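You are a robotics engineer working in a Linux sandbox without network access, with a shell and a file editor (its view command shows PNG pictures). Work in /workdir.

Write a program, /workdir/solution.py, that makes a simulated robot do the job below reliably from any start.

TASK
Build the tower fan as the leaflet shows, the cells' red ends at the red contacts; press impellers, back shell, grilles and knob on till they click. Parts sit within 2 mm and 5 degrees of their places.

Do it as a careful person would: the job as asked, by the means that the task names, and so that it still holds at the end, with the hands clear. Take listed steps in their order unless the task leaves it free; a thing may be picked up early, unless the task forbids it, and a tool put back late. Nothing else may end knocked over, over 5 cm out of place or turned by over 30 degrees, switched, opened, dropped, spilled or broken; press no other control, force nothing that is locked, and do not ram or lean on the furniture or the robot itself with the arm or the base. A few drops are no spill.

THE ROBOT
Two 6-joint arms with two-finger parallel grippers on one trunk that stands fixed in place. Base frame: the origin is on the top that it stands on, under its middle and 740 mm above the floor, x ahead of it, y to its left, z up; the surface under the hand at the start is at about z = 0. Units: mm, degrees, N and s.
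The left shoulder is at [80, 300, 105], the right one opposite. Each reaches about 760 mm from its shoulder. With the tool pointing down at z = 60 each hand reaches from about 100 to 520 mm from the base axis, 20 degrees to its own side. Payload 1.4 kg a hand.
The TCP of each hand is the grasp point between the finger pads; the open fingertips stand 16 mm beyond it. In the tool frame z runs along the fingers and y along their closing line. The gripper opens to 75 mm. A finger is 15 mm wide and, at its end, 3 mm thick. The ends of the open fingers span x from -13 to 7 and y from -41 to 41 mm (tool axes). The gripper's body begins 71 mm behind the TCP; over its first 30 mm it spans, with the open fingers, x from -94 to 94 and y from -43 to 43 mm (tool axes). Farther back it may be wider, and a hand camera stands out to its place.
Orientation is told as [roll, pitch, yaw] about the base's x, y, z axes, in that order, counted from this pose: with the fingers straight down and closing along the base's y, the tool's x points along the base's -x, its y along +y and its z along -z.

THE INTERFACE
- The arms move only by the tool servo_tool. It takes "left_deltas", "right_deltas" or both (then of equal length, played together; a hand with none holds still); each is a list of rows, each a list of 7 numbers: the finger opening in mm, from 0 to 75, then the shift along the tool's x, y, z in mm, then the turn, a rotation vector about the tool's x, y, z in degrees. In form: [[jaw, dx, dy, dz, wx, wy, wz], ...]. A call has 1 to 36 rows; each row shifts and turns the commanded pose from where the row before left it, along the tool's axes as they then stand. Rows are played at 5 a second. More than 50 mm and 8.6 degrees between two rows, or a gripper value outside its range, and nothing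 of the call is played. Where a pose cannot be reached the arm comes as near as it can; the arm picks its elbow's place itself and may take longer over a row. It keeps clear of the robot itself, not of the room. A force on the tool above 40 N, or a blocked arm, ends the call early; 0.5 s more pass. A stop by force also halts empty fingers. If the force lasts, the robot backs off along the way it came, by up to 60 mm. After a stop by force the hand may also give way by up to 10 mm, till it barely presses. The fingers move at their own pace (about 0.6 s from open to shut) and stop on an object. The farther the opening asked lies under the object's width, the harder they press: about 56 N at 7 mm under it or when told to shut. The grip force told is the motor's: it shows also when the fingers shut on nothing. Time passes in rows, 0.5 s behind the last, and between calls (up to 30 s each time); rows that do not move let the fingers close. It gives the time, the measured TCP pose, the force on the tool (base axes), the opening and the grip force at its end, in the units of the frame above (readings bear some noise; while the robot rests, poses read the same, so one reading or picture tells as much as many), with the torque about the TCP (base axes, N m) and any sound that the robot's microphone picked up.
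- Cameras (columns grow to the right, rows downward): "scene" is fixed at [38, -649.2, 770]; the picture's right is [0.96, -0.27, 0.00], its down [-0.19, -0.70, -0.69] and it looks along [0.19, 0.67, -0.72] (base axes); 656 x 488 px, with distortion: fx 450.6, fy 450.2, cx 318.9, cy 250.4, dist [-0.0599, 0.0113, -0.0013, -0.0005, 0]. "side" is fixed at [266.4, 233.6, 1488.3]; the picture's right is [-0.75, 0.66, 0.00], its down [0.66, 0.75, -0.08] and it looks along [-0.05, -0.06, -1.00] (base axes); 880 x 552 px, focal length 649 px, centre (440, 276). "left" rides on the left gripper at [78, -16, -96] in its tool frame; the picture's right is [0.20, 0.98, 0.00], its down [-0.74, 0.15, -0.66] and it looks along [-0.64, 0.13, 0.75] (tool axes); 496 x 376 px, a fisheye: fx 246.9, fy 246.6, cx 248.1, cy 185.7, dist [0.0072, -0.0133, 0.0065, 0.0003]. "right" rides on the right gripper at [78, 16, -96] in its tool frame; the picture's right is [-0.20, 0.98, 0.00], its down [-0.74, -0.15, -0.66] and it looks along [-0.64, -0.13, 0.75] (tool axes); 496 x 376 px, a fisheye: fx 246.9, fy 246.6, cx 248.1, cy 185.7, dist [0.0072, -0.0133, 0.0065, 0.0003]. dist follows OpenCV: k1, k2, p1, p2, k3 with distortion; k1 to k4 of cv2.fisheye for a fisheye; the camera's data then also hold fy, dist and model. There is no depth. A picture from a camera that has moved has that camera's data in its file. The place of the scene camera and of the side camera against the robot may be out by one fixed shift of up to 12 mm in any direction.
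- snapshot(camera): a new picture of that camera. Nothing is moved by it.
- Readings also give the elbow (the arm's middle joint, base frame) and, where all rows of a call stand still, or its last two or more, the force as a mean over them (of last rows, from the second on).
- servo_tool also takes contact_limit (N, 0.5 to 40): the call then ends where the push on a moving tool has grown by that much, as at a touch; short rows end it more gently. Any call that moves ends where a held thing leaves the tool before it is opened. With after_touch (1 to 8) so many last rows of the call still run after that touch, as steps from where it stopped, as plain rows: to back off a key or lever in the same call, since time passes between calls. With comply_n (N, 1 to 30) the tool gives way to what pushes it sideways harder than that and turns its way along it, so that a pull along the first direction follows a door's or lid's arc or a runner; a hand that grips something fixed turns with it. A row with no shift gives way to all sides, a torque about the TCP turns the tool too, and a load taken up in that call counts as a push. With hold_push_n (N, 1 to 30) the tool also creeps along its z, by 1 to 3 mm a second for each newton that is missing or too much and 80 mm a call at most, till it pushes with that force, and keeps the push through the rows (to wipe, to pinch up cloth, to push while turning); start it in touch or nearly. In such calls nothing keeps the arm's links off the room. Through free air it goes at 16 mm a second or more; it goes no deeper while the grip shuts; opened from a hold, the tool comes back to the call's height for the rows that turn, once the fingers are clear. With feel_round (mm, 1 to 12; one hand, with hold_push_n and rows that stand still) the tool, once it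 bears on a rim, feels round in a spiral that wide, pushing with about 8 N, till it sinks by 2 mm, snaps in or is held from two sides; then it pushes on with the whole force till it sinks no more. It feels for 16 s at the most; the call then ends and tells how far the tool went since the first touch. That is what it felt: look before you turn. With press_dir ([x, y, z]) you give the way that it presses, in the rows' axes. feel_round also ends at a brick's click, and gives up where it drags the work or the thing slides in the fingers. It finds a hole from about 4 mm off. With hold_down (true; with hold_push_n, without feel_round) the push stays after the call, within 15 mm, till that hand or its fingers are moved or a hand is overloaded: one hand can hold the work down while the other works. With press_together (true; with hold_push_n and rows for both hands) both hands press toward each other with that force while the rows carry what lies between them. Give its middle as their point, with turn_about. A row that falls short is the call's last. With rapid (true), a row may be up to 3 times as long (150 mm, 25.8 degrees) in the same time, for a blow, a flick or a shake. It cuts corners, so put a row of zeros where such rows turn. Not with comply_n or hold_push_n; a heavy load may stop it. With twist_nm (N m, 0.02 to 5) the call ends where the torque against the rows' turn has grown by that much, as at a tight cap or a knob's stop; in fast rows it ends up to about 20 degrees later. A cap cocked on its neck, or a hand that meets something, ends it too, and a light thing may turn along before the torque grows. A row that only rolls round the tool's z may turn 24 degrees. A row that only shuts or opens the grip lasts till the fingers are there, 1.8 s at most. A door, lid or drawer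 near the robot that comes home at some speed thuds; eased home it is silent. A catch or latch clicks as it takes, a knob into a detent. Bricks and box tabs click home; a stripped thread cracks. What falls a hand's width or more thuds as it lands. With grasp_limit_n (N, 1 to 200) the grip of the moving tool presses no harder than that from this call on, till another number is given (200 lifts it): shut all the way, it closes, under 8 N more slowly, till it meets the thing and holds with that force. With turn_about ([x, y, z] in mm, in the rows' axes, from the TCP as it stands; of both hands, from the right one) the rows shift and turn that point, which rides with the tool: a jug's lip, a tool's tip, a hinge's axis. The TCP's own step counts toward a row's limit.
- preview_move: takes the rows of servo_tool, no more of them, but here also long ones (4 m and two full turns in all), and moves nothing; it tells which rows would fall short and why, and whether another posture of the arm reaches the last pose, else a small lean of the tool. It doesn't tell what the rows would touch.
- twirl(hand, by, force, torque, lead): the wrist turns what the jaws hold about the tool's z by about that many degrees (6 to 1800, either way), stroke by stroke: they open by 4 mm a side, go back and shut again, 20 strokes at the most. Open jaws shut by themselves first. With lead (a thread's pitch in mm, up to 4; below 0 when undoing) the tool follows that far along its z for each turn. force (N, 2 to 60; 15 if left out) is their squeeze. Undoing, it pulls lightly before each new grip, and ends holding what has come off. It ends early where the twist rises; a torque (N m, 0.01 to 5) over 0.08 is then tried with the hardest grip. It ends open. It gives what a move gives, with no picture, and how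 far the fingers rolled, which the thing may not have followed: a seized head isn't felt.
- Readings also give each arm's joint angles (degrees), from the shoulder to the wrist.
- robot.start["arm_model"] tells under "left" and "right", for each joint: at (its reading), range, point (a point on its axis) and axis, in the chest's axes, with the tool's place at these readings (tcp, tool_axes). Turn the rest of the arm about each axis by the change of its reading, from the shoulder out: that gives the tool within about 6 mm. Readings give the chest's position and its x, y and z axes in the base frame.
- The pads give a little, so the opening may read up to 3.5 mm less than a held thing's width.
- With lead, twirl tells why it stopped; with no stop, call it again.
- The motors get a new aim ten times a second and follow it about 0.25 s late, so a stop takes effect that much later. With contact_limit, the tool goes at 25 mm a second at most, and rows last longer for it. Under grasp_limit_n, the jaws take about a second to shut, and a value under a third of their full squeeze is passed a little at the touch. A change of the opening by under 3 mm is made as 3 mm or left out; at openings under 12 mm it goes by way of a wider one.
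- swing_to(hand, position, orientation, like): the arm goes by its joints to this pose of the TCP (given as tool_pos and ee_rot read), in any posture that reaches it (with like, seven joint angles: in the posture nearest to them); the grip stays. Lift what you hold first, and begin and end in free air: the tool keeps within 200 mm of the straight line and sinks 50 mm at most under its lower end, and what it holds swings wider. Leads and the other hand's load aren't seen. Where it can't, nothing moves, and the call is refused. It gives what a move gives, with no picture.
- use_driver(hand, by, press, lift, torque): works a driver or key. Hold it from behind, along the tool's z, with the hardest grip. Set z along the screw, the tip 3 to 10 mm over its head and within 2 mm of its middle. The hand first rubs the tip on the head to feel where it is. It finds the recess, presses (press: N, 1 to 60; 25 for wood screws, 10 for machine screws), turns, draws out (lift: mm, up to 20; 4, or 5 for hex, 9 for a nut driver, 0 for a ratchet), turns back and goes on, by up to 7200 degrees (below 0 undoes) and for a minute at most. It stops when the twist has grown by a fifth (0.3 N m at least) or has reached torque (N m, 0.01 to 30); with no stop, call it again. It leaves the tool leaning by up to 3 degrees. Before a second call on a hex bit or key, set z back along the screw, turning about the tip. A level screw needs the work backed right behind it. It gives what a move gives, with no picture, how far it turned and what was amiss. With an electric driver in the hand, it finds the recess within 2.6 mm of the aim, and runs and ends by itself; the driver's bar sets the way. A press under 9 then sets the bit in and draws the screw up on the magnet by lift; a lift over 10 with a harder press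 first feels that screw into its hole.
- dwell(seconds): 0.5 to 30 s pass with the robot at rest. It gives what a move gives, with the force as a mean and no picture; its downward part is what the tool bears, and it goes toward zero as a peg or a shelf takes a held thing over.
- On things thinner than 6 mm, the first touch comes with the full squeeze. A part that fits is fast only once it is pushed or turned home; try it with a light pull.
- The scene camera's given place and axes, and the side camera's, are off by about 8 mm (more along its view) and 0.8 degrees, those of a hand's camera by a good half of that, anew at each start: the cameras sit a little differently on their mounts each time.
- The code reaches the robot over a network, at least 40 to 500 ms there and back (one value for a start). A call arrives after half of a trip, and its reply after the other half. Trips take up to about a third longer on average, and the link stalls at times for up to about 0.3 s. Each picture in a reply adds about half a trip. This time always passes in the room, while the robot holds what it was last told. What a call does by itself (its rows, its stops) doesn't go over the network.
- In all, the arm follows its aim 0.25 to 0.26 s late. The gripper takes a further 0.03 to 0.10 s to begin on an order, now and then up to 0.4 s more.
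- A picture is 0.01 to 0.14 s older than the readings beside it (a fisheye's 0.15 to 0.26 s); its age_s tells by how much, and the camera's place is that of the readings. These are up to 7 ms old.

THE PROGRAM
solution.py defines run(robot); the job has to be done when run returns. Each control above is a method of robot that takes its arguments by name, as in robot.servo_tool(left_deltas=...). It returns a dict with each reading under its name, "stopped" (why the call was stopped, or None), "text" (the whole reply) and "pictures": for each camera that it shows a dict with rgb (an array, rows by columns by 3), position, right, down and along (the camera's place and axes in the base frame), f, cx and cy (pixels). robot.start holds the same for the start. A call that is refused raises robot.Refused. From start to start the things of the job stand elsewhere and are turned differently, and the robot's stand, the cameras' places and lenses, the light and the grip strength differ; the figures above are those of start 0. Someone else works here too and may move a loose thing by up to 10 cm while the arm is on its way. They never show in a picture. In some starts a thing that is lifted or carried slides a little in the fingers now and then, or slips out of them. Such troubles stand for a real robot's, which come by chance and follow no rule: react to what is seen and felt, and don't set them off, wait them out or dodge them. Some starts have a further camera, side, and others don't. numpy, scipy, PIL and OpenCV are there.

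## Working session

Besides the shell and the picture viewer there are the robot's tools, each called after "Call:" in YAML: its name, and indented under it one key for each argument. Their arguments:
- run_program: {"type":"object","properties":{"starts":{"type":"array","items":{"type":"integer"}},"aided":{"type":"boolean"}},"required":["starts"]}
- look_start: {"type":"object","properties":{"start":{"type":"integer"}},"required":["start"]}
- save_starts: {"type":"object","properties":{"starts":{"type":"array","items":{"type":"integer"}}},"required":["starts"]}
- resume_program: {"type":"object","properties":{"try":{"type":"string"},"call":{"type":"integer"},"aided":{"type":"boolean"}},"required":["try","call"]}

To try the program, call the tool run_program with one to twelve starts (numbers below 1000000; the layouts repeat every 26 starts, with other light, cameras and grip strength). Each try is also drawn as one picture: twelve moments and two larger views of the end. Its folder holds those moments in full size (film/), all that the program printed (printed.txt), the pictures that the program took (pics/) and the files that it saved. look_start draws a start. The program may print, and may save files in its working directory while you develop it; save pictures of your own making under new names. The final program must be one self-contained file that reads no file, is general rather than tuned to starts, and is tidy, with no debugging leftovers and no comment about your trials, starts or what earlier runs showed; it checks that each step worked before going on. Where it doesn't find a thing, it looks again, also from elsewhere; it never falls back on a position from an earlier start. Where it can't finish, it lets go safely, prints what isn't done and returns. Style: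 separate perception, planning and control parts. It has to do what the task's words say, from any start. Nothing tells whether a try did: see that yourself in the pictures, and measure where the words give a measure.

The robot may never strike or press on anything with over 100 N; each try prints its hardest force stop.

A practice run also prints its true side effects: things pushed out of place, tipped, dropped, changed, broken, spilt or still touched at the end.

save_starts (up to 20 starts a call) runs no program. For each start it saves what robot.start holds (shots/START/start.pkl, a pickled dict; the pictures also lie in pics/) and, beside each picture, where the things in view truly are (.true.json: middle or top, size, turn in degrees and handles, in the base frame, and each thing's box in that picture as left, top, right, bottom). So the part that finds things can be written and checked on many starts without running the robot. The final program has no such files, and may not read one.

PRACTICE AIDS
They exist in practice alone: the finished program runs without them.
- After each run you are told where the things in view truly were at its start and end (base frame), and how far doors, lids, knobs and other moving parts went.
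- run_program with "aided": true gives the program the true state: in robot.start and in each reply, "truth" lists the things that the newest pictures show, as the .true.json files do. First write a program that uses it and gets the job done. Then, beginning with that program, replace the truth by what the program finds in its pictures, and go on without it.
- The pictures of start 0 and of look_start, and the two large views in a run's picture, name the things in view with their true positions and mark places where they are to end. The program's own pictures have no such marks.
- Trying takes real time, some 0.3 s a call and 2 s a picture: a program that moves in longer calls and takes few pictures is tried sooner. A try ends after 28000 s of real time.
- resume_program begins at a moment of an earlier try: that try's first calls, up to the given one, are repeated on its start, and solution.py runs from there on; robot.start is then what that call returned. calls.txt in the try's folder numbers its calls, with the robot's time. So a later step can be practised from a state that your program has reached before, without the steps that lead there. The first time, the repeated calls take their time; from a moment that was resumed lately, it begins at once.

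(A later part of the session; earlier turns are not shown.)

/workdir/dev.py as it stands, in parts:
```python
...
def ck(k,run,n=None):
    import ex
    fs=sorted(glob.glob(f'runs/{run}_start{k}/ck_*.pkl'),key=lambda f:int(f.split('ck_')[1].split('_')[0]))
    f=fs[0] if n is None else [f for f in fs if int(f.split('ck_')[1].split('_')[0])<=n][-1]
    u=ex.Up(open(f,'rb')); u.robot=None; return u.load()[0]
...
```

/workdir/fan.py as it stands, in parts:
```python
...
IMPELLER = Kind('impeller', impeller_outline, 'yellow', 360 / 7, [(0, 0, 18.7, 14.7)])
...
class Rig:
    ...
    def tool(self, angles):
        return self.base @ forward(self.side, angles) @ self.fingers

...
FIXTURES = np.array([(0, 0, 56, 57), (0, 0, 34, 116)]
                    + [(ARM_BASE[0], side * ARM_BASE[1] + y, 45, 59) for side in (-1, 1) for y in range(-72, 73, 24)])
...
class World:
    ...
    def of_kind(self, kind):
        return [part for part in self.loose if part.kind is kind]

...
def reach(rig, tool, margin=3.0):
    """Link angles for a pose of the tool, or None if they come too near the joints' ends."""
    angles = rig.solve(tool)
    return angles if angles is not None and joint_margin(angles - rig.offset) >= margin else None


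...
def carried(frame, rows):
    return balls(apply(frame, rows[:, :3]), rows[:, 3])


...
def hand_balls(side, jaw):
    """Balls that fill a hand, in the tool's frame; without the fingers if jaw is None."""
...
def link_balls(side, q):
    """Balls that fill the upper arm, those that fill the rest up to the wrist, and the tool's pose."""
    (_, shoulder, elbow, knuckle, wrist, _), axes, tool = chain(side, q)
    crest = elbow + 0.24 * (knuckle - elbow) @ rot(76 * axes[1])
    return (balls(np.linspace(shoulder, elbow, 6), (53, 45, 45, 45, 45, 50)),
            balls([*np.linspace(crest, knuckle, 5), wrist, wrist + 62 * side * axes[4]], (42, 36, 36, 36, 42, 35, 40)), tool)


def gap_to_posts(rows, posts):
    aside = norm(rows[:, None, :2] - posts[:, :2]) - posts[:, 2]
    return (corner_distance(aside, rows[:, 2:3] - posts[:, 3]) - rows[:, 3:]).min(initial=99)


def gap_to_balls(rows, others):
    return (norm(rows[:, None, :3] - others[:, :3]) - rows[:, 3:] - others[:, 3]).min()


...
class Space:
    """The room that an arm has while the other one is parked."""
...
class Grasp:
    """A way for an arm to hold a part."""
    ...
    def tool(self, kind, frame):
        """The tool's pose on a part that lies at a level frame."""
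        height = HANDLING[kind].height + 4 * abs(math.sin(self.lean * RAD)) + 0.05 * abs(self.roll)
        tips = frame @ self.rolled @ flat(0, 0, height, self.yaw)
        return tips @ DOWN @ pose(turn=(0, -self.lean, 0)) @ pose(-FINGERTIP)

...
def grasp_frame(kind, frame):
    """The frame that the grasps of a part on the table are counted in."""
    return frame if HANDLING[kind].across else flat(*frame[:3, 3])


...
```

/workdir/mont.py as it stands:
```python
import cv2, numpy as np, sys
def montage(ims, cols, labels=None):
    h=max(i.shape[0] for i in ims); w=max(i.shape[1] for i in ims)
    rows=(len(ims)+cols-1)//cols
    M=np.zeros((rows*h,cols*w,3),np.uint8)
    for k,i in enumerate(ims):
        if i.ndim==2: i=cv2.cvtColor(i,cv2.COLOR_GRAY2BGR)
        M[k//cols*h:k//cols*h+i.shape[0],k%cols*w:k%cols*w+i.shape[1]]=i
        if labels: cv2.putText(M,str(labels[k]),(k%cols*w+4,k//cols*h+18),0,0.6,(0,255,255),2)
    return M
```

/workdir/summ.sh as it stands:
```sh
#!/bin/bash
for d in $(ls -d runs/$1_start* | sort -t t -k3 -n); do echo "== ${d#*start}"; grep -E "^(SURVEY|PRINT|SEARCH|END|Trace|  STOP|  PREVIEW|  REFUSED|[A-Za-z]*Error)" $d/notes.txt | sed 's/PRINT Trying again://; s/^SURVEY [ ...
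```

```bash
cd /workdir
sed -i 's/; do echo "== ${d#\*start}"; grep -E/; do echo "== ${d#*start}"; grep -v "STOP [0-9]* swing_to" $d\/notes.txt | grep -E/; s/Error)" $d\/notes.txt/Error)"/' summ.sh; grep -n -A200 "^CELL" runs/023_start26/notes.txt | grep -vE "trim|asm" | cut -c1-150 | tail -n +12 | head -64; cat src/h_world.py
```

```text
199-  lower 2 [0.0 -1.1 0.7] [1.2 -0.4 2.6]
200-   load 426 w 16.10 0.96 0.56 [0.5 0.5 -0.4 -0.0 0.3 -0.1]
201-   load 429 w 16.10 0.96 0.55 [0.5 0.5 -0.4 -0.0 0.3 -0.1]
202-  sink 5 h -0.80 6.71 [-0.6 -0.9 -0.8 -0.1 0.1 -0.0] [-1.4 -0.3 13.5]
203:CELL L [163.4 111.1 0.0] -> seat [-73.5 15.5] yaw 180 180 lean 0 roll 0 ease 17 ck 441 t 587
204-  seen [164.3 110.3 -0.1] truth [-0.3 0.7 9.0] z[0.0, 17.0] tilt 0 yaw 0.0
205-  seen [165.1 109.4 0.0] truth [-1.1 1.6 9.0] z[0.0, 17.0] tilt 0 yaw 0.0
206-  lower 2 [0.3 -0.5 0.1] [-0.9 0.0 2.2]
207-   load 455 w 16.30 0.80 0.62 [-1.4 -0.4 -0.4 0.0 -0.3 -1.2]
208-   load 459 w 16.30 0.99 0.62 [-1.5 -0.4 -0.6 0.0 -0.5 -1.0]
210-  settle 0 [-0.7 0.2 -0.6 0.1 -0.2 -0.2]
211-   load 462 w 16.30 0.99 0.62 [-1.8 -0.4 -0.8 0.0 -0.5 -0.8]
214-   load 466 w 16.30 0.99 0.62 [-1.8 -0.4 -0.8 0.0 -0.6 -0.8]
217-   load 469 w 16.30 0.99 0.62 [-1.8 -0.4 -0.7 0.0 -0.5 -0.8]
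219-  sink 3 h 0.56 17.50 [0.5 -1.2 0.6 -0.1 0.2 0.0] [0.3 0.2 2.2]
220-   press 5 dz -1.94 [1.0 -0.1 3.5]
221-   load 475 w 16.30 0.83 0.61 [-2.8 -0.5 -1.5 0.0 -0.7 -0.8]
224-  DONE 0.86 0.88 [0.5 -0.5 -1.4 0.1 -0.0 -0.2] [1.3 -0.9 9.1] z[21.0, 38.0] tilt 0 yaw -90.0
225-  further 3 ['cell']
226-SEARCH cell 3 calls
227-PRINT Trying again: no arm can take a cell where it seems to lie.
228-  further 3 ['cell']
229-  further 3 ['cell']
230-  further 5 ['cell']
231-  further 5 ['cell']
232-  further 3 ['cell']
233-  further 3 ['cell']
234-  further 5 ['cell']
235-  further 3 ['cell']
236-  further 3 ['cell']
237-  further 5 ['cell']
238-  further 3 ['cell']
239-  further 5 ['cell']
240-  further 5 ['cell']
241-  further 5 ['cell']
242-  further 5 ['cell']
243-  further 3 ['cell']
244-  further 6 ['cell']
245-  further 3 ['cell']
246-  further 3 ['cell']
247-  further 5 ['cell']
248-  further 4 ['cell']
249-  further 4 ['cell']
250-  further 3 ['cell']
251-  further 5 ['cell']
252-  further 5 ['cell']
253-  further 5 ['cell']
254-  further 5 ['cell']
255-  further 3 ['cell']
256-  further 5 ['cell']
257-  further 3 ['cell']
258-PRINT Not done, as no cell is to be seen. Still to be built in: cell, board, back shell, grille, knob.
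259-END t 992.00 calls 609 pics 141 cpu 201
# ===================================================== perception: the model of the room

MAP_CELL = 8.0
MAP = np.stack(np.broadcast_arrays(np.arange(-300, 900, MAP_CELL)[:, None], np.arange(-960, 960, MAP_CELL), 0.0), -1)
LEAFLET_HALF, LEAFLET_TOP, LEAFLET_LEAN = 214, 270, 31  # it faces the robot and leans away from it
WALL_GAP = 14.0                                         # between the table's edge and a wall

# A post (x, y, radius, top) is an upright cylinder on the table. These are the feet of the mast and the arms.
FIXTURES = np.array([(0, 0, 56, 57), (0, 0, 34, 116)]
                    + [(ARM_BASE[0], side * ARM_BASE[1] + y, 45, 59) for side in (-1, 1) for y in range(-72, 73, 24)])


@dataclass(eq=False)
class Part:
    """A part, with its pose on the table or, once it is built in, in the front shell's frame."""
    kind: Kind
    pose: np.ndarray
    merit: float = 1.0


def bodies_at(posts, frame):
    """Posts moved to a level frame."""
    return [(*apply(frame, (x, y, 0))[:2], radius, top + frame[2, 3]) for x, y, radius, top in posts]


def overlap(first, second):
    a, b = (np.array(bodies_at(part.kind.bodies, part.pose)) for part in (first, second))
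    return (a[:, None, 2] + b[:, 2] - norm(a[:, None, :2] - b[:, :2])).max()


def map_index(points):
    at = np.clip(np.rint((np.asarray(points)[..., :2] - MAP[0, 0, :2]) / MAP_CELL), 0, np.array(MAP.shape[:2]) - 1)
    return at[..., 0].astype(int), at[..., 1].astype(int)


def distance_from(mask):
    return MAP_CELL * cv2.distanceTransform((~mask).astype(np.uint8), cv2.DIST_L2, 5)


def corner_distance(first, second):
    """The distance from a body, given those from two of its faces; below 0 inside."""
    return np.hypot(np.maximum(first, 0), np.maximum(second, 0)) + np.minimum(np.maximum(first, second), 0)


def in_view(picture, camera, places):
    """How well, from 0 to 1, a camera at a pose shows each of the places."""
    points = apply(inv(camera), places)
    return np.clip((370 - norm(points)) / 120, 0, 1) * (picture.lookup(picture.hidden, picture.project(points)) == 0)


class World:
    """What is known of the table and the things on it."""

    def __init__(self):
        self.shell = None
        self.loose, self.built = [], []
        self.views = []
        self.table = self.edges = self.leaflet = self.clutter = None
        self.doubt = np.ones(MAP.shape[:2])             # how well a part may lie unseen at each place
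        self.mishaps = []                               # (rig, tool's pose, weight) where a step did not work

    def draw_map(self):
        """Maps the bare table and its edges, the leaflet, and slate-grey low things such as the cells' cradle."""
        table, pale, slate, seen = sums = np.zeros((4, *MAP.shape[:2]))
        for view in self.views:
            masks = [from_above(view, colour, MAP) for colour in ('table', 'pale', 'slate')]
            sums += np.minimum(1, 300 / norm(MAP - view.camera[:3, 3])) ** 3 * [*(mask for mask, _ in masks), masks[0][1]]
        self.table = table > 0.5 * pale + 0.05
        plain = table > 0.45 * seen + 0.02
        xs, ys = MAP[plain.sum(1) > 30, 0, 0], MAP[0, plain.sum(0) > 30, 1]
        self.edges = np.array([[xs[0], ys[0]], [xs[-1], ys[-1]]])
        ahead, aside, _ = grid((0, 0), LEAFLET_HALF + 40, MAP_CELL, 0).transpose(2, 0, 1)
        inside, near = (ahead >= 0) & (abs(aside) < LEAFLET_HALF), abs(ahead + 1) < 32
        score = spread_over((table - pale) / (seen + 0.02), near * (1.0 - 2 * inside))
        score[MAP[..., 0] > self.edges[1, 0] - 60] = 0
        self.leaflet = MAP[np.unravel_index(score.argmax(), score.shape)][:2] - (MAP_CELL / 2, 0)
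        low = (slate > 0.6 * seen) & (self.inside(MAP) > 15) & (MAP[..., 0] > ARM_BASE[0] + 50)
        low &= (abs(apply(inv(self.shell), MAP)) > (SHELL_END + 30, 45, 99)).any(2)
        low = cv2.morphologyEx(low.astype(np.uint8), cv2.MORPH_OPEN, np.ones((3, 3), np.uint8)) > 0
        self.clutter = [(x, y, 0.7 * MAP_CELL, CRADLE_HEIGHT + 3) for x, y, _ in MAP[low]]

    def from_leaflet(self, points):
        x, y, z = np.moveaxis(points, -1, 0)
        front = (self.leaflet[0] - x) * math.cos(LEAFLET_LEAN * RAD) + z * math.sin(LEAFLET_LEAN * RAD)
        return corner_distance(front, abs(y - self.leaflet[1]) - LEAFLET_HALF)

    def headroom(self, points):
        """How far each point is from the leaflet, and from walls at the table's far edge and sides."""
        to_walls = np.minimum((self.edges[1] - points[:, :2]).min(1), points[:, 1] - self.edges[0, 1]) + WALL_GAP
        return np.minimum(to_walls, corner_distance(self.from_leaflet(points), points[:, 2] - LEAFLET_TOP))

    def inside(self, places):
        """How far each place is from the table's edges and the leaflet; below 0 beyond them."""
        to_edges = np.minimum(places[..., :2] - self.edges[0], self.edges[1] - places[..., :2]).min(-1)
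        return np.minimum(to_edges, self.from_leaflet(places))

    def start_over(self):
        """Forgets the loose parts, and finds the back shell anew."""
        self.loose, self.doubt = [], np.ones(MAP.shape[:2])
        self.seek_back_shell(self.views)

    def seek_back_shell(self, views):
        back = find_shell(views, back_outline, 0, self.shell) if self.lacks(BACK) else None
        if back is not None:
            self.note(BACK, back, 9)

    def take_stock(self, view):
        """Takes in the small parts that a view shows, and forgets those in whose place it shows bare table."""
        for part in list(self.loose):
            spots = apply(part.pose, [(x + radius * 0.6 * math.cos(angle), y + radius * 0.6 * math.sin(angle), top / 2)
                                      for x, y, radius, top in part.kind.bodies for angle in range(6)])
            if from_above(view, 'table', spots)[0].mean() > 0.9 and in_view(view.picture, view.camera, spots).min() > 0.9:
                self.lose(part, part.pose)
        self.doubt *= 1 - 0.8 * in_view(view.picture, view.camera, MAP)
        for found in detect(view, KIT):
            self.note(*found)
        self.weed_out()

    def lose(self, part, frame):
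        """Takes in that a part is somewhere round a frame, or farther off."""
        self.loose = [other for other in self.loose if other is not part]
        self.doubt += 0.1 + 3 * (norm(MAP - frame[:3, 3]) < 140)

    def note(self, kind, seen, merit):
        """Takes in that a part was seen at a pose, and gives the part."""
        for part in self.loose:
            if part.kind is kind and norm((part.pose - seen)[:2, 3]) < 17:
                if merit > part.merit / 2:
                    turns = round(wrap(yaw_of(part.pose) - yaw_of(seen)) / (kind.period or 360))
                    part.pose = levelled(seen @ flat(0, 0, 0, turns * kind.period), lying_height(kind, seen))
                part.merit += merit
                return part
        self.loose.append(Part(kind, levelled(seen, lying_height(kind, seen)), merit))
        return self.loose[-1]

    def weed_out(self):
        """Forgets parts that lie off the table, or where another one or the front shell is."""
        kept = [Part(BACK, self.shell)]
        for part in sorted(self.loose, key=lambda part: -part.merit * (0.3 if part.kind is KNOB else 1)):
            if self.inside(part.pose[:3, 3]) > -5 and all(overlap(part, other) < 12 for other in kept):
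                kept.append(part)
        self.loose = kept[1:]

    def of_kind(self, kind):
        return [part for part in self.loose if part.kind is kind]

    def lacks(self, kind):
        """Whether fewer parts of a kind are well known than the fan needs."""
        return sum(part.kind is kind and part.merit > 0.45 for part in self.loose + self.built) < KIT[kind]

    def blame(self, rig, tool):
        """How like a pose of an arm's tool is to those where a step did not work."""
        return sum(weight * math.exp(-norm(twist_of(inv(tool) @ other) / (25, 25, 25, 14, 14, 30)) ** 2)
                   for blamed, other, weight in self.mishaps if blamed is rig)

    def posts(self, without=None):
        """All low things on the table."""
        rows = self.clutter + bodies_at(in_line(SHELL_END + 3, 32, 0) + in_line(SHELL_END + 26, 38, -15), self.shell)
        for part in self.built:
            rows += bodies_at(part.kind.bodies, self.shell @ part.pose)
        for part in self.loose:
            rows += bodies_at(part.kind.bodies, part.pose) if part is not without else []
        return np.array(rows)


def lying_height(kind, seen):
    return CRADLE_HEIGHT if kind is CELL and seen[2, 3] > CRADLE_HEIGHT / 2 else 0.0


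def sight_part(view, part, doubt):
    """A fit of a loose part near its known pose, or None if it isn't plainly seen there."""
    middle = apply(inv(view.camera), part.pose[:3, 3])
    if part.kind is not BACK and view.picture.lookup(view.picture.hidden, view.picture.project(middle)):
        return None
    fit = sight(view, part.kind, part.pose, doubt, (0, -17, 17) if part.kind is IMPELLER else (0,))
    enough = 0.72 if part.kind.colour == 'pale' else 0.57
    return fit if fit.support > enough and fit.shown > (0.25 if part.kind is BACK else 0.6) else None


def in_cradle(view, cell):
    """Whether the cradle shows right beside a cell at a pose."""
    strips = ([(x, side * y, -6) for x in range(-12, 13, 3) for y in range(13, 22)] for side in (-1, 1))
    return any(from_above(view, 'slate', apply(cell, strip))[0].mean() > 0.55 for strip in strips)


def locate(view, part, doubt):
    """The level pose of a loose part as a close view shows it, or None."""
    eye = view.camera[:3, 3]
    for z in (CRADLE_HEIGHT, 0) if part.kind is CELL else (0,):
        fit = sight_part(view, Part(part.kind, levelled(part.pose, z)), doubt)
        if fit:
            seen = view.camera @ fit.seen_at
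            there = flat(*eye + (seen[:3, 3] - eye) * (z - eye[2]) / (seen[2, 3] - eye[2]), yaw_of(seen))
            if z == 0 or in_cradle(view, there):
                seen = view.camera @ fit_outline(view.picture, part.kind.outline, inv(view.camera) @ there,
                                                 (3, 3, 0.5 if part.kind is CELL else 1, 0.4, 0.4, 3), (4, 3, 2, 2)).seen_at
                return levelled(seen, seen[2, 3])
    return None


def calibrate_on_parts(world, rigs, sightings):
    """Refines the rigs, the shell's pose and the parts' poses together; sightings are those of the shell."""
    marks = [part for part in world.loose if part.kind is not CELL]
    sightings = sightings + [(view, part, fit) for view in world.views for part in marks
                             if norm(part.pose[:3, 3] - view.camera[:3, 3]) < 340
                             for fit in [sight_part(view, part, 8)] if fit]
    places = {'shell': world.shell, **{part: part.pose for part in marks}}
    calibrate(rigs, places, sightings, 5)
    world.shell = places['shell']
    for part in marks:
        part.pose = places[part]


def built_outline(part, outline_of, eye, spacing):
    """A built-in part's outline in the front shell's frame."""
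    return placed(part.pose, outline_of(apply(inv(part.pose), eye), spacing))


def unhidden(rows, eye, built):
    """An outline in the front shell's frame, without what the shell and the parts in it hide."""
    closed = any(part.kind is BACK for part in built)
    rows = rows[rows[:, 2] > -4]
    for part in built:
        for x, y, radius, top in part.kind.bodies if not closed or part.kind is GRILLE else []:
            rows = in_sight(rows, eye, [(-1, radius - 0.3, 0.5, top - 0.8)], part.pose @ flat(x, y))
    return rows


def assembly_outline(built, floor):
    """The outline function of the front shell with the parts that are built into it, from the height floor up."""
    def free_of(kind):
        return [x for x in WELLS if not any(p.kind is kind and abs(p.pose[0, 3] - x) < 20 for p in built)]

    def outline(eye, spacing):
        back = [part for part in built if part.kind is BACK]
        if back:
            shown = [part for part in built if part.kind is GRILLE]
            rows = [built_outline(back[0], functools.partial(back_outline, collars=free_of(GRILLE)), eye, spacing)]
        else:
            shown = [part for part in built if part.kind in (DUCT, BOARD)
                     or part.kind is MOTOR and any(abs(part.pose[0, 3] - x) < 20 for x in free_of(DUCT))]
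            rows = [front_outline(eye, spacing, free_of(MOTOR))]
        rows = np.vstack(rows + [built_outline(part, part.kind.outline, eye, spacing) for part in shown])
        return unhidden(rows[rows[:, 2] > floor], eye, built)

    return outline


def fit_assembly(view, shell, built, hidden, covered):
    """A fit of the assembly near its known pose. If the back shell covers it, only the ducts' tops count."""
    return fit_outline(view.picture, assembly_outline(built, COLLAR_FOOT if covered else -4), inv(view.camera) @ shell,
                       (2, 2, 1, 0.4, 0.4, 0.25 if covered else 0.5), (8, 6, 4, 3, 2, 2), hidden)


def sits(view, shell, part, built):
    """Whether a view shows a part at its pose in the shell, beside the others that are built in."""
    others = [other for other in built if part.kind is not BACK and norm((other.pose - part.pose)[:2, 3]) > 10]

    def outline(eye, spacing):
        eye = apply(part.pose, eye)
        return placed(inv(part.pose), unhidden(built_outline(part, part.kind.outline, eye, spacing), eye, others))

    expected = inv(view.camera) @ shell @ part.pose
    fit = fit_outline(view.picture, outline, expected, (1, 1, 2, 1, 1, 5), (7, 5, 4, 3, 2, 2))
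    off = inv(expected) @ fit.seen_at
    return fit.support > 0.4 and norm(off[:2, 3]) < 2.3 and abs(off[2, 3]) < 3 and tilt_of(off) < 4


def fit_held(picture, kind, mount, gripped):
    """A fit of a held part near its pose as it was gripped or, if that is clearly better, slid or tilted."""
    def fit(held, reach, spread):
        expected = inv(mount) @ held
        start = expected if kind is BACK else seek(picture, kind.outline, expected, reach, picture.hidden)[1]
        return fit_outline(picture, kind.outline, expected, spread, (6, 5, 4, 3, 2, 2, 2), start=start)

    close = fit(gripped, 8, (2.5, 2.5, 1.2, 0.7, 0.7, 6))
    if close.support > 0.88:
        return close
    wide = max((fit(pose((0, 0, slide), (0, tilt, 0)) @ gripped @ flat(0, 0, 0, yaw), 14, (4, 4, 2.5, 2.5, 2.5, 8))
                for slide in (0, 5) for tilt in (0, -7, 7) for yaw in ((0, -17, 17) if kind is IMPELLER else (0,))),
               key=lambda fit: fit.support)
    return wide if wide.support > close.support + 0.12 else close


def hiding(picture, kind, seen_at):
    """What the hand and a held part cover in a picture. The back shell leaves a view through its collars."""
    def covered(rings, margin):
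        mask = np.zeros_like(picture.hidden)
        picture.cover(mask, apply(seen_at, np.vstack(rings)[:, :3]), margin)
        return mask

    rims = [ring(radius, z, 4, ANY, x, y) for x, y, radius, top in kind.bodies for z in (0, top)]
    hidden = np.max([covered(rims[first:first + 4], 3) for first in range(0, max(1, len(rims) - 2), 2)], 0)
    for x in WELLS if kind is BACK else []:
        hidden &= 1 - np.min([covered([ring(22, z, 2, ANY, x)], 0) for z in (COLLAR_TOP, COLLAR_FOOT)], 0)
    return hidden | picture.hidden
```

View /workdir/runs/023_start26/film.png

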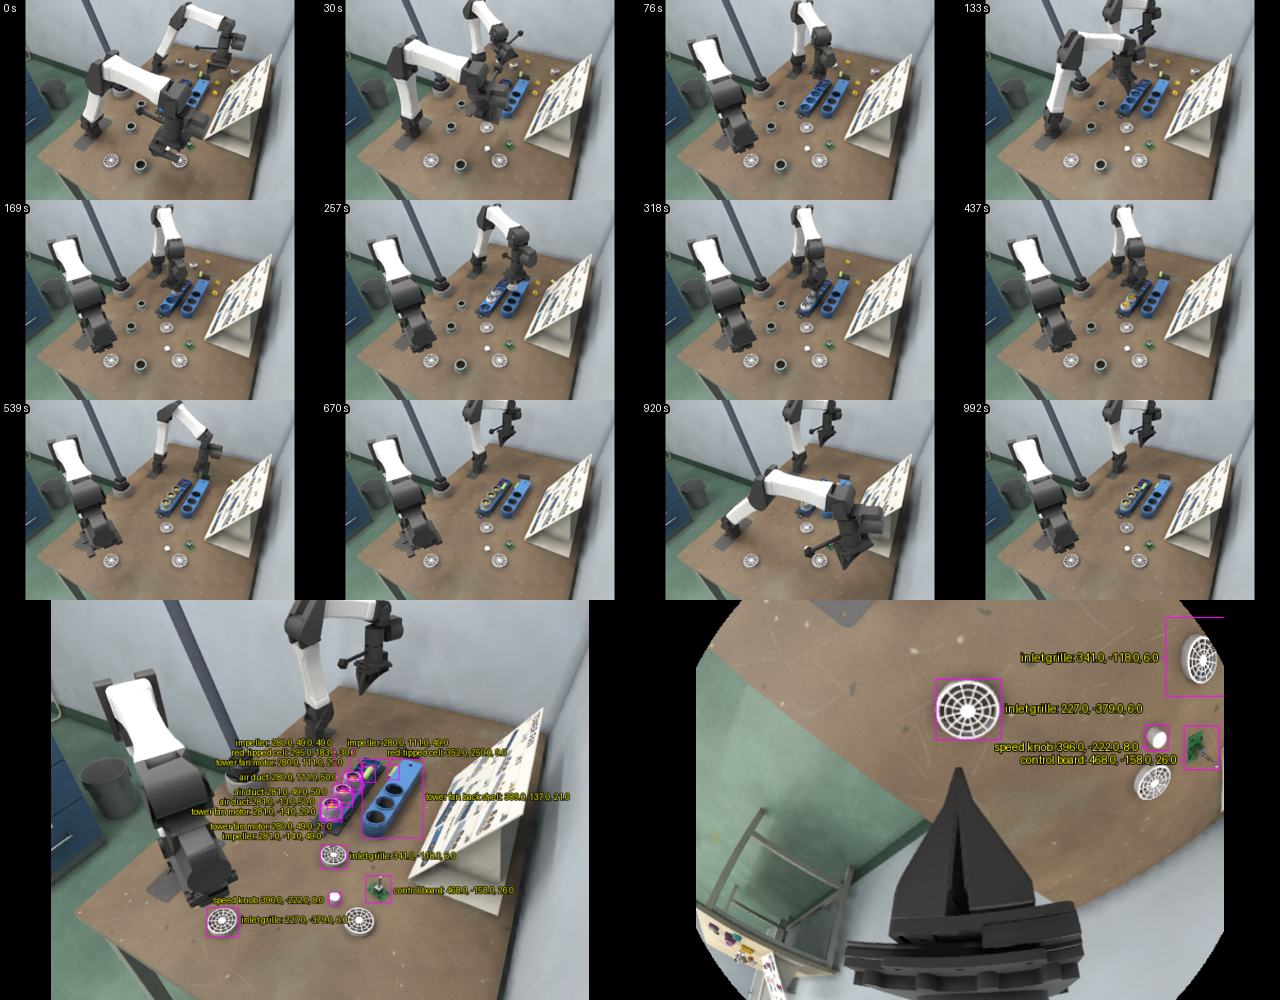

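```bash
cd /workdir && grep -n -A16 "^CELL" runs/023_start26/notes.txt | grep -vE "trim|asm" | cut -c1-170 | head -16; echo; grep -B8 -A16 "left the tool" runs/023_start35/notes.txt | grep -vE "trim|asm" | cut -c1-150 | head -30; echo; grep -E "left the tool|slipped|has slid" runs/01[3-9]_start*/notes.txt runs/023*/notes.txt | grep PRINT | cut -c1-130
```

```text
188:CELL L [331.9 369.9 8.0] -> seat [-73.5 -15.5] yaw 0 0 lean 0 roll 0 ease 8 ck 392 t 520
189-  seen [333.3 370.3 7.7] truth [1.0 -1.5 17.0] z[8.0, 25.0] tilt 0 yaw -78.0
190-  seen [334.5 370.7 7.6] truth [1.1 -2.8 17.0] z[8.0, 25.0] tilt 0 yaw -78.0
191-  lower 2 [-0.7 -0.9 -0.7] [-0.2 0.3 3.1]
192-   load 407 w 16.30 1.00 0.64 [-0.4 0.4 -0.2 -0.0 1.2 0.0]
193-  STOP 409 servo_tool {'stopped': 'stopped in row 9 (left hand): the held thing left the tool; the commanded pose is now the measured one', 't': 545.6, "left joints a
194-  STOP 410 swing_to {'stopped': None, 't': 546.4}
195-PRINT Trying again: the left arm was stopped: stopped in row 9 (left hand): the held thing left the tool; the commanded pose is now the measured one.
196:CELL L [532.4 389.0 0.0] -> table [164.0 112.0] yaw 0 0 lean 24 roll 0 ease 6 ck 413 t 549
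197-  seen [539.1 387.6 -0.2] truth [-1.8 0.3 9.0] z[0.0, 17.0] tilt 0 yaw -43.0
198-  seen [538.3 390.9 -0.6] truth [1.1 -1.6 9.0] z[0.0, 17.0] tilt 0 yaw -43.0
199-  lower 2 [0.0 -1.1 0.7] [1.2 -0.4 2.6]
200-   load 426 w 16.10 0.96 0.56 [0.5 0.5 -0.4 -0.0 0.3 -0.1]
201-   load 429 w 16.10 0.96 0.55 [0.5 0.5 -0.4 -0.0 0.3 -0.1]
202-  sink 5 h -0.80 6.71 [-0.6 -0.9 -0.8 -0.1 0.1 -0.0] [-1.4 -0.3 13.5]
203:CELL L [163.4 111.1 0.0] -> seat [-73.5 15.5] yaw 180 180 lean 0 roll 0 ease 17 ck 441 t 587

  DONE 0.89 1.00 [-0.0 0.2 0.1 -0.1 -0.6 0.2] [0.3 0.2 26.0] z[22.0, 73.0] tilt 0 yaw -90.0
BACK SHELL L [415.2 147.5 0.0] -> seat [0.0 0.0] yaw 0 0 lean 0 roll 0 ease 19 ck 715 t 925
  seen [415.0 147.8 0.4] truth [-0.2 0.1 21.0] z[0.0, 43.0] tilt 0 yaw -77.0
  seen [415.4 146.5 0.1] truth [-1.6 -0.0 21.0] z[0.0, 43.0] tilt 0 yaw -77.0
  lower 2 [2.0 2.5 0.8] [1.3 1.0 2.4]
   load 728 w 59.40 0.72 0.50 [-0.8 0.2 0.1 -0.1 -0.4 0.2]
  STOP 730 servo_tool {'stopped': 'stopped in row 4 (left hand): the held thing left the tool; the commanded pose is now the measured one', 't': 941.4
  STOP 731 swing_to {'stopped': None, 't': 942.3}
PRINT Trying again: the left arm was stopped: stopped in row 4 (left hand): the held thing left the tool; the commanded pose is now the measured one.
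  further 5 []
SEARCH back shell 5 calls
BACK SHELL L [423.1 141.2 0.0] -> seat [0.0 0.0] yaw 0 0 lean 16 roll 0 ease 11 ck 737 t 961
  seen [422.7 141.5 0.5] truth [-0.6 -0.6 21.0] z[0.0, 43.0] tilt 0 yaw -77.0
  seen [423.6 141.2 0.2] truth [-1.1 -1.4 21.0] z[0.0, 43.0] tilt 0 yaw -77.0
  lower 2 [0.3 1.3 2.0] [0.4 -0.1 3.4]
   load 752 w 59.40 0.81 0.73 [-0.5 0.3 -0.0 0.1 -0.2 0.0]
   load 755 w 59.50 0.87 0.74 [-0.1 0.4 -0.2 0.2 -0.2 0.0]
  settle 1 [1.4 0.2 -1.8 -0.2 -0.1 0.1]
   load 761 w 59.50 0.91 0.74 [-0.4 0.4 -0.2 0.2 -0.2 0.0]
   load 769 w 59.50 0.89 0.74 [-0.4 0.4 -0.2 0.1 -0.1 0.0]
  sink 1 h 10.75 19.67 [0.2 -0.0 10.8 0.9 -0.7 0.1] [-1.8 0.8 0.2]

runs/018_start1/notes.txt:PRINT Trying again: the left arm was stopped: stopped in row 5 (left hand): the held thing left the tool
runs/018_start16/notes.txt:PRINT Trying again: the cell has slid in the fingers.
runs/018_start16/notes.txt:PRINT Trying again: the left arm was stopped: stopped in row 4 (left hand): the held thing left the too
runs/018_start21/notes.txt:PRINT Trying again: the duct has slid in the fingers.
runs/018_start4/notes.txt:PRINT Trying again: the knob has slid in the fingers.
runs/018_start6/notes.txt:PRINT Trying again: the right arm was stopped: stopped in row 8 (right hand): the held thing left the to
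runs/019_start10/notes.txt:PRINT Trying again: the duct has slid in the fingers.
runs/023_start26/notes.txt:PRINT Trying again: the left arm was stopped: stopped in row 9 (left hand): the held thing left the too
runs/023_start35/notes.txt:PRINT Trying again: the left arm was stopped: stopped in row 4 (left hand): the held thing left the too
runs/023_start45/notes.txt:PRINT Trying again: the impeller has slid in the fingers.
```

```bash
cd /workdir && sed -n 120,200p src/k_plan.py; grep -A5 "^IMPELLER" runs/018_start21/notes.txt | grep -E "IMPELLER|lower|STOP" | cut -c1-150; grep -E "^IMPELLER" runs/023_start47/notes.txt | cut -c1-110; cat src/f_rig.py | head -50
```

```text
            break
    return q, rows


class Space:
    """The room that an arm has while the other one is parked."""

    def __init__(self, world, rig, without=None):
        self.world, self.rig = world, rig
        self.posts = world.posts(without)
        self.robot = np.vstack([MAST, parking(world, -rig.side)[1]])

    def from_robot(self, rows, upper, rest):
        return min(gap_to_balls(rows, upper), gap_to_posts(rows, FIXTURES), gap_to_balls(np.vstack([rows, rest]), self.robot))

    def room(self, angles, hand):
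        """How far the arm stays from anything, with the balls hand in its tool's frame; below 0 if it is inside.

        The robot keeps clear of itself by its readings, so its own parts have to be clear by those as well.
        """
        rig = self.rig
        *links, tool = link_balls(rig.side, angles - rig.offset)
        as_read = self.from_robot(carried(tool, hand), *links)
        *links, tool = link_balls(rig.side, angles)
        own = min(as_read, self.from_robot(carried(tool, hand), *links))
        rows = np.vstack([carried(rig.base @ tool @ rig.fingers, hand), carried(rig.base, np.vstack(links)[2:])])
        near = self.posts[norm(self.posts[:, :2] - tool[:2, 3]) < 230]
        return min(own - 3, gap_to_posts(rows[rows[:, 2] < 110], near), (self.world.headroom(rows[:, :3]) - rows[:, 3]).min() - 6)


def routes(space, start, goal, hand):
    """Paths of link angles from start to goal that keep the arm, with the balls hand, clear of things."""
    def room(path):
        return min(space.room(angles, hand) for angles in path)

    def drawn_in(angles, share):
        return np.concatenate([angles[:1], angles[1:4] + share * (FOLDED - angles[1:4]), angles[4:]])

    enough, tight = min(16, room([start]) - 1, room([goal]) - 1), []
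    for share, extra in itertools.product((0, 0.4, 0.8), (0, 25, 50, 80)):
        height = TRAVEL_HEIGHT + hand[:, 2].max() + extra
        corners = [lifted(space.rig, drawn_in(angles, share), height) for angles in (start, goal)]
        path = [lifted(space.rig, angles, height) for angles in between(*corners, 6)]
        path = between(start, corners[0]) + path + between(corners[1], goal, 4)
        lack = enough - room(path)
        if lack <= 0:
            yield path
        else:
            tight.append((lack, path))
    yield from (path for _, path in sorted(tight, key=lambda found: found[0])[:2])


def shell_views(world, rig):
    """Link angles for a few close views of the front shell, from different sides."""
    along = np.clip(apply(inv(world.shell), (*foot_of(rig), 0))[0], -100, 100)
    for spin, shift, height in ((70, 60, 115), (20, 0, 100), (-40, 60, 105), (-85, 0, 100)):
        away = apply(world.shell, (along + shift * rig.side, 0, 0))[:2] - foot_of(rig)
        place = foot_of(rig) + away * min(1, 440 / norm(away))
        yield stance(rig, flat(*place, height, bearing(away) + spin * rig.side) @ DOWN)


def best_view(world, rigs):
    """The rig and link angles for the view that shows most of what is in doubt."""
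    places, best = MAP[::2, ::2], (-1, None, None)
    weak = sum(norm(MAP - part.pose[:3, 3]) < 50 for part in world.loose if part.merit < 0.45)
    doubt = (world.doubt * (1 + 10 * weak))[::2, ::2] * (world.inside(places) > 10)
    doubt *= norm(places[..., None, :2] - FIXTURES[:, :2]).min(2) > 55
    for rig in rigs:
        space, picture = Space(world, rig), next(view.picture for view in reversed(world.views) if view.rig is rig)
        for heading, away, spin in itertools.product(range(-120, 121, 20), (200, 300, 400, 500), (-100, -50, 0, 50, 100)):
            angles = stance(rig, flat(*foot_of(rig), 125, heading) @ flat(away, 0, 0, spin) @ DOWN, 6)
            if angles is not None and space.room(angles, hand_balls(rig.side, 0)) > 25:
                tool = rig.tool(angles)
                gain = (doubt * in_view(picture, tool @ rig.mount, places)).sum() * (world.blame(rig, tool) < 0.5)
                best = max(best, (gain, rig, angles), key=lambda found: found[0])
    return best[1:]


IMPELLER L [289.7 426.3 0.0] -> seat [61.5 0.0] yaw 45 0 lean 0 roll 0 ease 20 ck 172 t 306
  lower 2 [0.9 1.2 0.4] [0.0 0.0 2.5]
IMPELLER L [42.1 557.7 0.0] -> seat [123.5 0.0] yaw 90 0 lean 0 roll 0 ease 20 ck 208 t 355
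  lower 2 [0.8 2.3 -0.6] [0.5 0.0 2.8]
IMPELLER L [131.5 373.4 0.0] -> table [180.0 64.0] yaw 345 300 lean -16 roll 0 ease -12 ck 246 t 406
  PREVIEW 253 lower left hand would fall short: row 3, 4 (row 3: the arm would meet the robot's body; short by 3.0 mm and 0.0 degrees; no clear postur
IMPELLER L [130.7 373.4 0.0] -> table [180.0 464.0] yaw 60 60 lean -24 roll 0 ease -22 ck 256 t 423
  lower 2 [1.2 0.4 0.6] [0.7 -0.3 2.9]
IMPELLER L [181.0 465.1 0.0] -> seat [-0.5 0.0] yaw 60 0 lean 0 roll 0 ease 20 ck 284 t 461
  lower 2 [0.8 1.0 -0.5] [0.4 1.0 2.5]
IMPELLER L [289.6 426.2 0.0] -> seat [61.5 0.0] yaw 45 0 lean 0 roll 0 ease 20 ck 169 t 312
IMPELLER L [41.5 556.5 0.0] -> seat [123.5 0.0] yaw 90 0 lean 0 roll 0 ease 20 ck 207 t 368
IMPELLER L [132.1 373.5 0.0] -> table [180.0 464.0] yaw 345 60 lean -16 roll 0 ease -16 ck 247 t 424
IMPELLER L [131.1 373.9 0.0] -> seat [-0.5 0.0] yaw 90 0 lean 0 roll 0 ease -30 ck 257 t 443
IMPELLER L [131.4 374.9 0.0] -> table [180.0 464.0] yaw 60 60 lean -24 roll 0 ease -31 ck 264 t 462
IMPELLER L [131.2 374.2 0.0] -> table [180.0 464.0] yaw 345 60 lean -16 roll 0 ease -34 ck 271 t 477
IMPELLER L [131.2 373.9 0.0] -> seat [-0.5 0.0] yaw 90 0 lean 0 roll 0 ease -46 ck 281 t 496
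IMPELLER L [131.7 375.2 0.0] -> table [180.0 464.0] yaw 60 60 lean -24 roll 0 ease -46 ck 288 t 514
IMPELLER L [131.3 374.3 0.0] -> table [180.0 464.0] yaw 345 60 lean -16 roll 0 ease -49 ck 295 t 529
IMPELLER L [131.2 373.9 0.0] -> table [180.0 464.0] yaw 75 60 lean -16 roll 0 ease -60 ck 305 t 549
IMPELLER L [130.7 374.2 0.0] -> table [180.0 464.0] yaw 345 60 lean -24 roll 0 ease -62 ck 312 t 568
IMPELLER L [131.0 374.1 0.0] -> seat [-0.5 0.0] yaw 90 0 lean 0 roll 0 ease -66 ck 322 t 588
IMPELLER L [131.8 375.0 0.0] -> table [180.0 464.0] yaw 90 60 lean -24 roll 0 ease -62 ck 329 t 607
IMPELLER L [131.1 374.2 0.0] -> table [180.0 464.0] yaw 330 60 lean -24 roll 0 ease -73 ck 335 t 620
IMPELLER L [130.8 373.8 0.0] -> table [180.0 464.0] yaw 60 60 lean -24 roll 0 ease -75 ck 343 t 638
IMPELLER L [130.8 373.8 0.0] -> table [180.0 464.0] yaw 345 60 lean -16 roll 0 ease -87 ck 349 t 655
IMPELLER L [131.0 374.0 0.0] -> table [180.0 464.0] yaw 75 60 lean -24 roll 0 ease -87 ck 356 t 672
IMPELLER L [131.0 374.0 0.0] -> table [180.0 464.0] yaw 330 60 lean -24 roll 0 ease -97 ck 362 t 683
IMPELLER L [131.0 373.8 0.0] -> seat [-0.5 0.0] yaw 90 0 lean 0 roll 0 ease -83 ck 369 t 698
IMPELLER L [131.0 373.8 0.0] -> seat [-0.5 0.0] yaw 90 0 lean 0 roll 0 ease -99 ck 375 t 707
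IMPELLER L [131.0 373.8 0.0] -> table [180.0 464.0] yaw 60 60 lean -24 roll 0 ease -101 ck 381 t 719
IMPELLER L [131.0 373.8 0.0] -> table [180.0 464.0] yaw 345 60 lean -16 roll 0 ease -110 ck 387 t 737
# ======================================================= perception: self-calibration

class Rig:
    """Turns an arm's readings into true poses of its tool and camera.

    Its unknowns are, six each: the joints' offsets, their play, and small errors in the poses of the arm's base,
    of the fingers on the wrist, and of the camera on the tool.
    """
    EXPECTED = np.array([0, 0.7, 0, 0, 0, 0] + [0.15, 0.05, 0.02, 0.06, 0.12, 0.09] + [0, 0, -2, 0, -0.9, 0]
                        + [1, 0.4, -2.9, 0, 0, 0] + [0] * 6)
    SPREAD = np.array([1, 1, 1, 3, 3, 3] + [0.03] * 6 + [15, 15, 6, 0.3, 0.3, 0.2] + [1, 1, 1.5, 0.3, 0.3, 0.1] + [4] * 6)

    def __init__(self, side, home):
        """The readings of the TCP's place are nearly true at the joint angles home."""
        self.side = side
        self.values = self.EXPECTED.copy()
        self.seen_mount = flat(78, -16 * side, -96, 90 - 11.6 * side) @ pose(turn=(-41, 0, 0))
        self.adjust(0)
        at_home = adjoint(inv(forward(side, home)))[:3] @ self.camera_slope(home, np.zeros(6))
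        at_home[:, 24:] = 0
        self.prior = np.diag(1 / self.SPREAD ** 2) + at_home.T @ at_home / 1.5 ** 2

    def learn_mount(self, pictures):
        self.seen_mount, self.prior[24:, 24:] = fit_mount(pictures, self.seen_mount)
        self.adjust(0)

    def adjust(self, change):
        self.values = self.values + change
        self.offset, self.play = self.values[:6], self.values[6:12]
        foot = pose(ARM_BASE * (1, self.side, 1))
        self.base = moved(foot, self.values[12:18]) @ inv(foot)
        self.fingers = moved(np.eye(4), self.values[18:24])
        self.mount = moved(self.seen_mount, self.values[24:])

    def angles(self, q, way):
        """The links' angles, for readings q and the way (-1 to 1) that each joint last turned."""
        return q + self.offset - self.play * way

    def tool(self, angles):
        return self.base @ forward(self.side, angles) @ self.fingers

    def solve(self, tool):
        return inverse(self.side, inv(self.base) @ tool @ inv(self.fingers))

    def camera(self, q, way):
        return self.tool(self.angles(q, way)) @ self.mount

    def camera_slope(self, q, way):
        """The camera's twist, in the base frame, for a unit of each unknown."""
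        angles = self.angles(q, way)
```

```bash
cd /workdir && export OMP_NUM_THREADS=1 && cat > t1.py <<'E'
from dev import *
B=ck(47,'023',247); W=B['world']; rig=B['rigs'][0]; print(rig.offset,B['rigs'][1].offset)
part=W.of_kind(IMPELLER)[0]; fr=grasp_frame(IMPELLER,part.pose); sp=Space(W,rig,part)
print('    ',*['%9d'%l for l in range(-48,25,8)])
for yaw in range(0,360,15):
    row=[]
    for lean in range(-48,25,8):
        g=Grasp(rig,yaw,lean,0); T=g.tool(IMPELLER,fr); a=reach(rig,T,1)
        if a is None: row.append('        .'); continue
        *links,tool=link_balls(1,a-rig.offset); rows=carried(tool,hand_balls(1,53))
        row.append('%4d/%4d'%(gap_to_balls(rows,links[0]),gap_to_posts(rows,FIXTURES)))
    if any('/' in r for r in row): print('%4d'%yaw,*row)
E
python3 t1.py; cat probe.py | head -40
```

```text
[-0.68  0.76  0.11  1.18 -2.32 -2.35] [-0.08  1.09 -0.13  0.07 -1.33  4.63]
           -48       -40       -32       -24       -16        -8         0         8        16        24
   0    6/  20    0/  21   -8/  21  -12/  21  -13/  22  -16/  22  -16/  20  -11/  14  -13/   7  -19/   0
  15    7/  20    1/  20   -8/  20  -17/  21  -23/  21  -31/  21  -36/  19  -33/  16  -23/   9  -19/   3
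  30   10/  11    6/  12   -5/  12  -16/  12  -25/  13  -38/  13  -51/  11  -50/   4  -38/  -1  -22/  -5
  45   15/   3   11/   3    0/   4  -10/   4  -17/   5  -33/   5  -44/   0  -45/  -1  -36/  -3  -21/  -6
  60   20/  -3   17/  -2    8/  -2    0/  -1   -7/   0  -18/  -1  -25/  -3  -26/  -6  -20/  -8  -11/  -9
  75   26/  -7   23/  -6   17/  -6   12/  -5    5/  -5   -1/  -6   -5/  -7   -4/  -8   -6/  -8  -20/  -7
  90   32/  -8   29/  -8   26/  -8   24/  -8   19/  -8   12/  -8    5/  -7   -4/  -6  -11/  -5  -21/  -7
 105   37/ -12   34/ -12   25/ -11   16/ -10    8/  -9    1/  -9   -4/  -8   -9/  -7  -13/  -5  -14/  -3
 120   27/ -19   19/ -19   11/ -18    4/ -18   -1/ -16   -6/ -14   -8/ -12   -9/ -12   -9/ -10   -6/  -6
 135   13/ -33    6/ -33    0/ -28   -4/ -27   -6/ -27   -7/ -25   -6/ -23   -4/ -16   -4/ -11   -7/  -7
 150    2/ -36   -2/ -38   -5/ -38   -6/ -37   -6/ -35   -4/ -29   -8/ -23  -11/ -17  -13/ -12         .
 165   -4/ -41  -11/ -34  -12/ -34   -8/ -32  -11/ -30  -18/ -26  -21/ -21  -20/ -16         .         .
 180  -30/ -35  -31/ -33  -21/ -28  -27/ -28  -25/ -26  -26/ -22  -26/ -17         .         .         .
 195         .         .  -43/ -33  -42/ -34  -34/ -24  -24/ -16         .         .         .         .
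 210         .         .         .         .  -44/ -33         .         .         .         .         .
 225  -51/ -38  -71/ -37  -74/ -36         .         .         .         .         .         .         .
 240  -43/ -38  -59/ -39  -65/ -39  -56/ -35  -43/ -23         .         .         .         .         .
 255  -48/ -41  -35/ -41  -42/ -38  -41/ -32  -34/ -24  -23/ -13         .         .         .         .
 270  -31/ -16  -33/ -17  -23/ -17  -27/ -14  -25/ -14  -25/  -9  -25/  -4         .         .         .
 285   -5/  -2  -12/  -2  -14/  -4   -9/  -3   -9/  -1  -17/  -3  -21/  -6  -21/  -9         .         .
 300   -1/   4    0/   4   -3/   4   -5/   1   -6/  -1   -3/  -1   -8/  -4  -13/  -8  -16/ -12         .
 315   -1/   7    2/   7    2/   7   -2/   7   -6/   5   -7/   0   -7/  -2   -5/  -3   -7/  -8  -11/ -13
 330    0/  10    0/  10    2/  10    6/  10    0/  10   -5/   8   -9/   1  -11/  -3  -11/  -4   -9/  -8
 345    3/  14   -1/  15   -4/  15   -3/  15    0/  15    1/  15   -4/  11  -10/   4  -16/  -3  -18/  -8
from dev import *
def run(robot):
    rng=np.random.default_rng(int(abs(robot.start['left_tool_pos'][2])*10)); R=[]
    arms=[Arm(robot,h) for h in SIDES]
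    for a in arms:
        a.follow(between(a.angles,np.array([-20,*FOLDED,90,0.]),5),0 if a.side>0 else 75,2)
    n=0
    while n<420:
        a=arms[n%2]; s=a.side; f=foot_of(a.rig)
        if n%4<2:
            hd=rng.uniform(-130,110)*s; xy=f+rng.uniform(70,150)*np.array([np.cos(hd*RAD),np.sin(hd*RAD)]); outw=(xy-f)/norm(xy-f); lean=rng.choice([0,0,8,16,24,32])
            start=xy+outw*110
        else:
            hd=rng.uniform(-100,130)*s; outw=np.array([np.cos(hd*RAD),np.sin(hd*RAD)]); xy=outw*rng.uniform(20,70); lean=rng.choice([0,0,8,16,24,32]); start=xy+outw*170
        z=rng.choice([20,20,25,45,80,110]); yaw=rng.uniform(-180,180)
        T=lambda p,z: flat(*p,z,yaw)@DOWN@pose(turn=(0,-lean,0))
        poses=[T(start+(xy-start)*t,z) for t in np.linspace(0,1,28)]
        Q=[inverse(s,t) for t in poses]
        ok=[joint_margin(q)>1 for q in Q]
        m=ok.index(False) if False in ok else len(ok)
        if m<12 or abs(np.diff([q[0] for q in Q[:m]])).max()>20: continue
        Q=Q[:m]; q0=Q[0].copy(); q0[1]-=10; qa=inverse(s,a.aim); qb=qa.copy(); qb[0]=q0[0]
        Q=[qa+(qb-qa)*t for t in (.25,.5,.75,1)]+[qb+(q0-qb)*t for t in (.33,.66,1)]+Q
        rows=[]; last=a.aim
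        for q in Q:
            t=forward(s,q); rows.append([a.jaw]+twist_of(inv(last)@t).round(4).tolist()); last=t
        try: r=robot.preview_move(**{a.hand+'_deltas':rows})
        except robot.Refused as e: R.append(dict(h=a.hand,Q=Q,text='REFUSED '+str(e))); n+=1; continue
        R.append(dict(h=a.hand,Q=Q,jaw=a.jaw,text=r['text'],other=arms[1-n%2].q,mode=n%4//2)); n+=1
        if n==210:
            for a in arms: a.grip(75-a.jaw)
    pickle.dump(R,open('probe.pkl','wb'))
    for r in R[:4]: print(r['text'])
```

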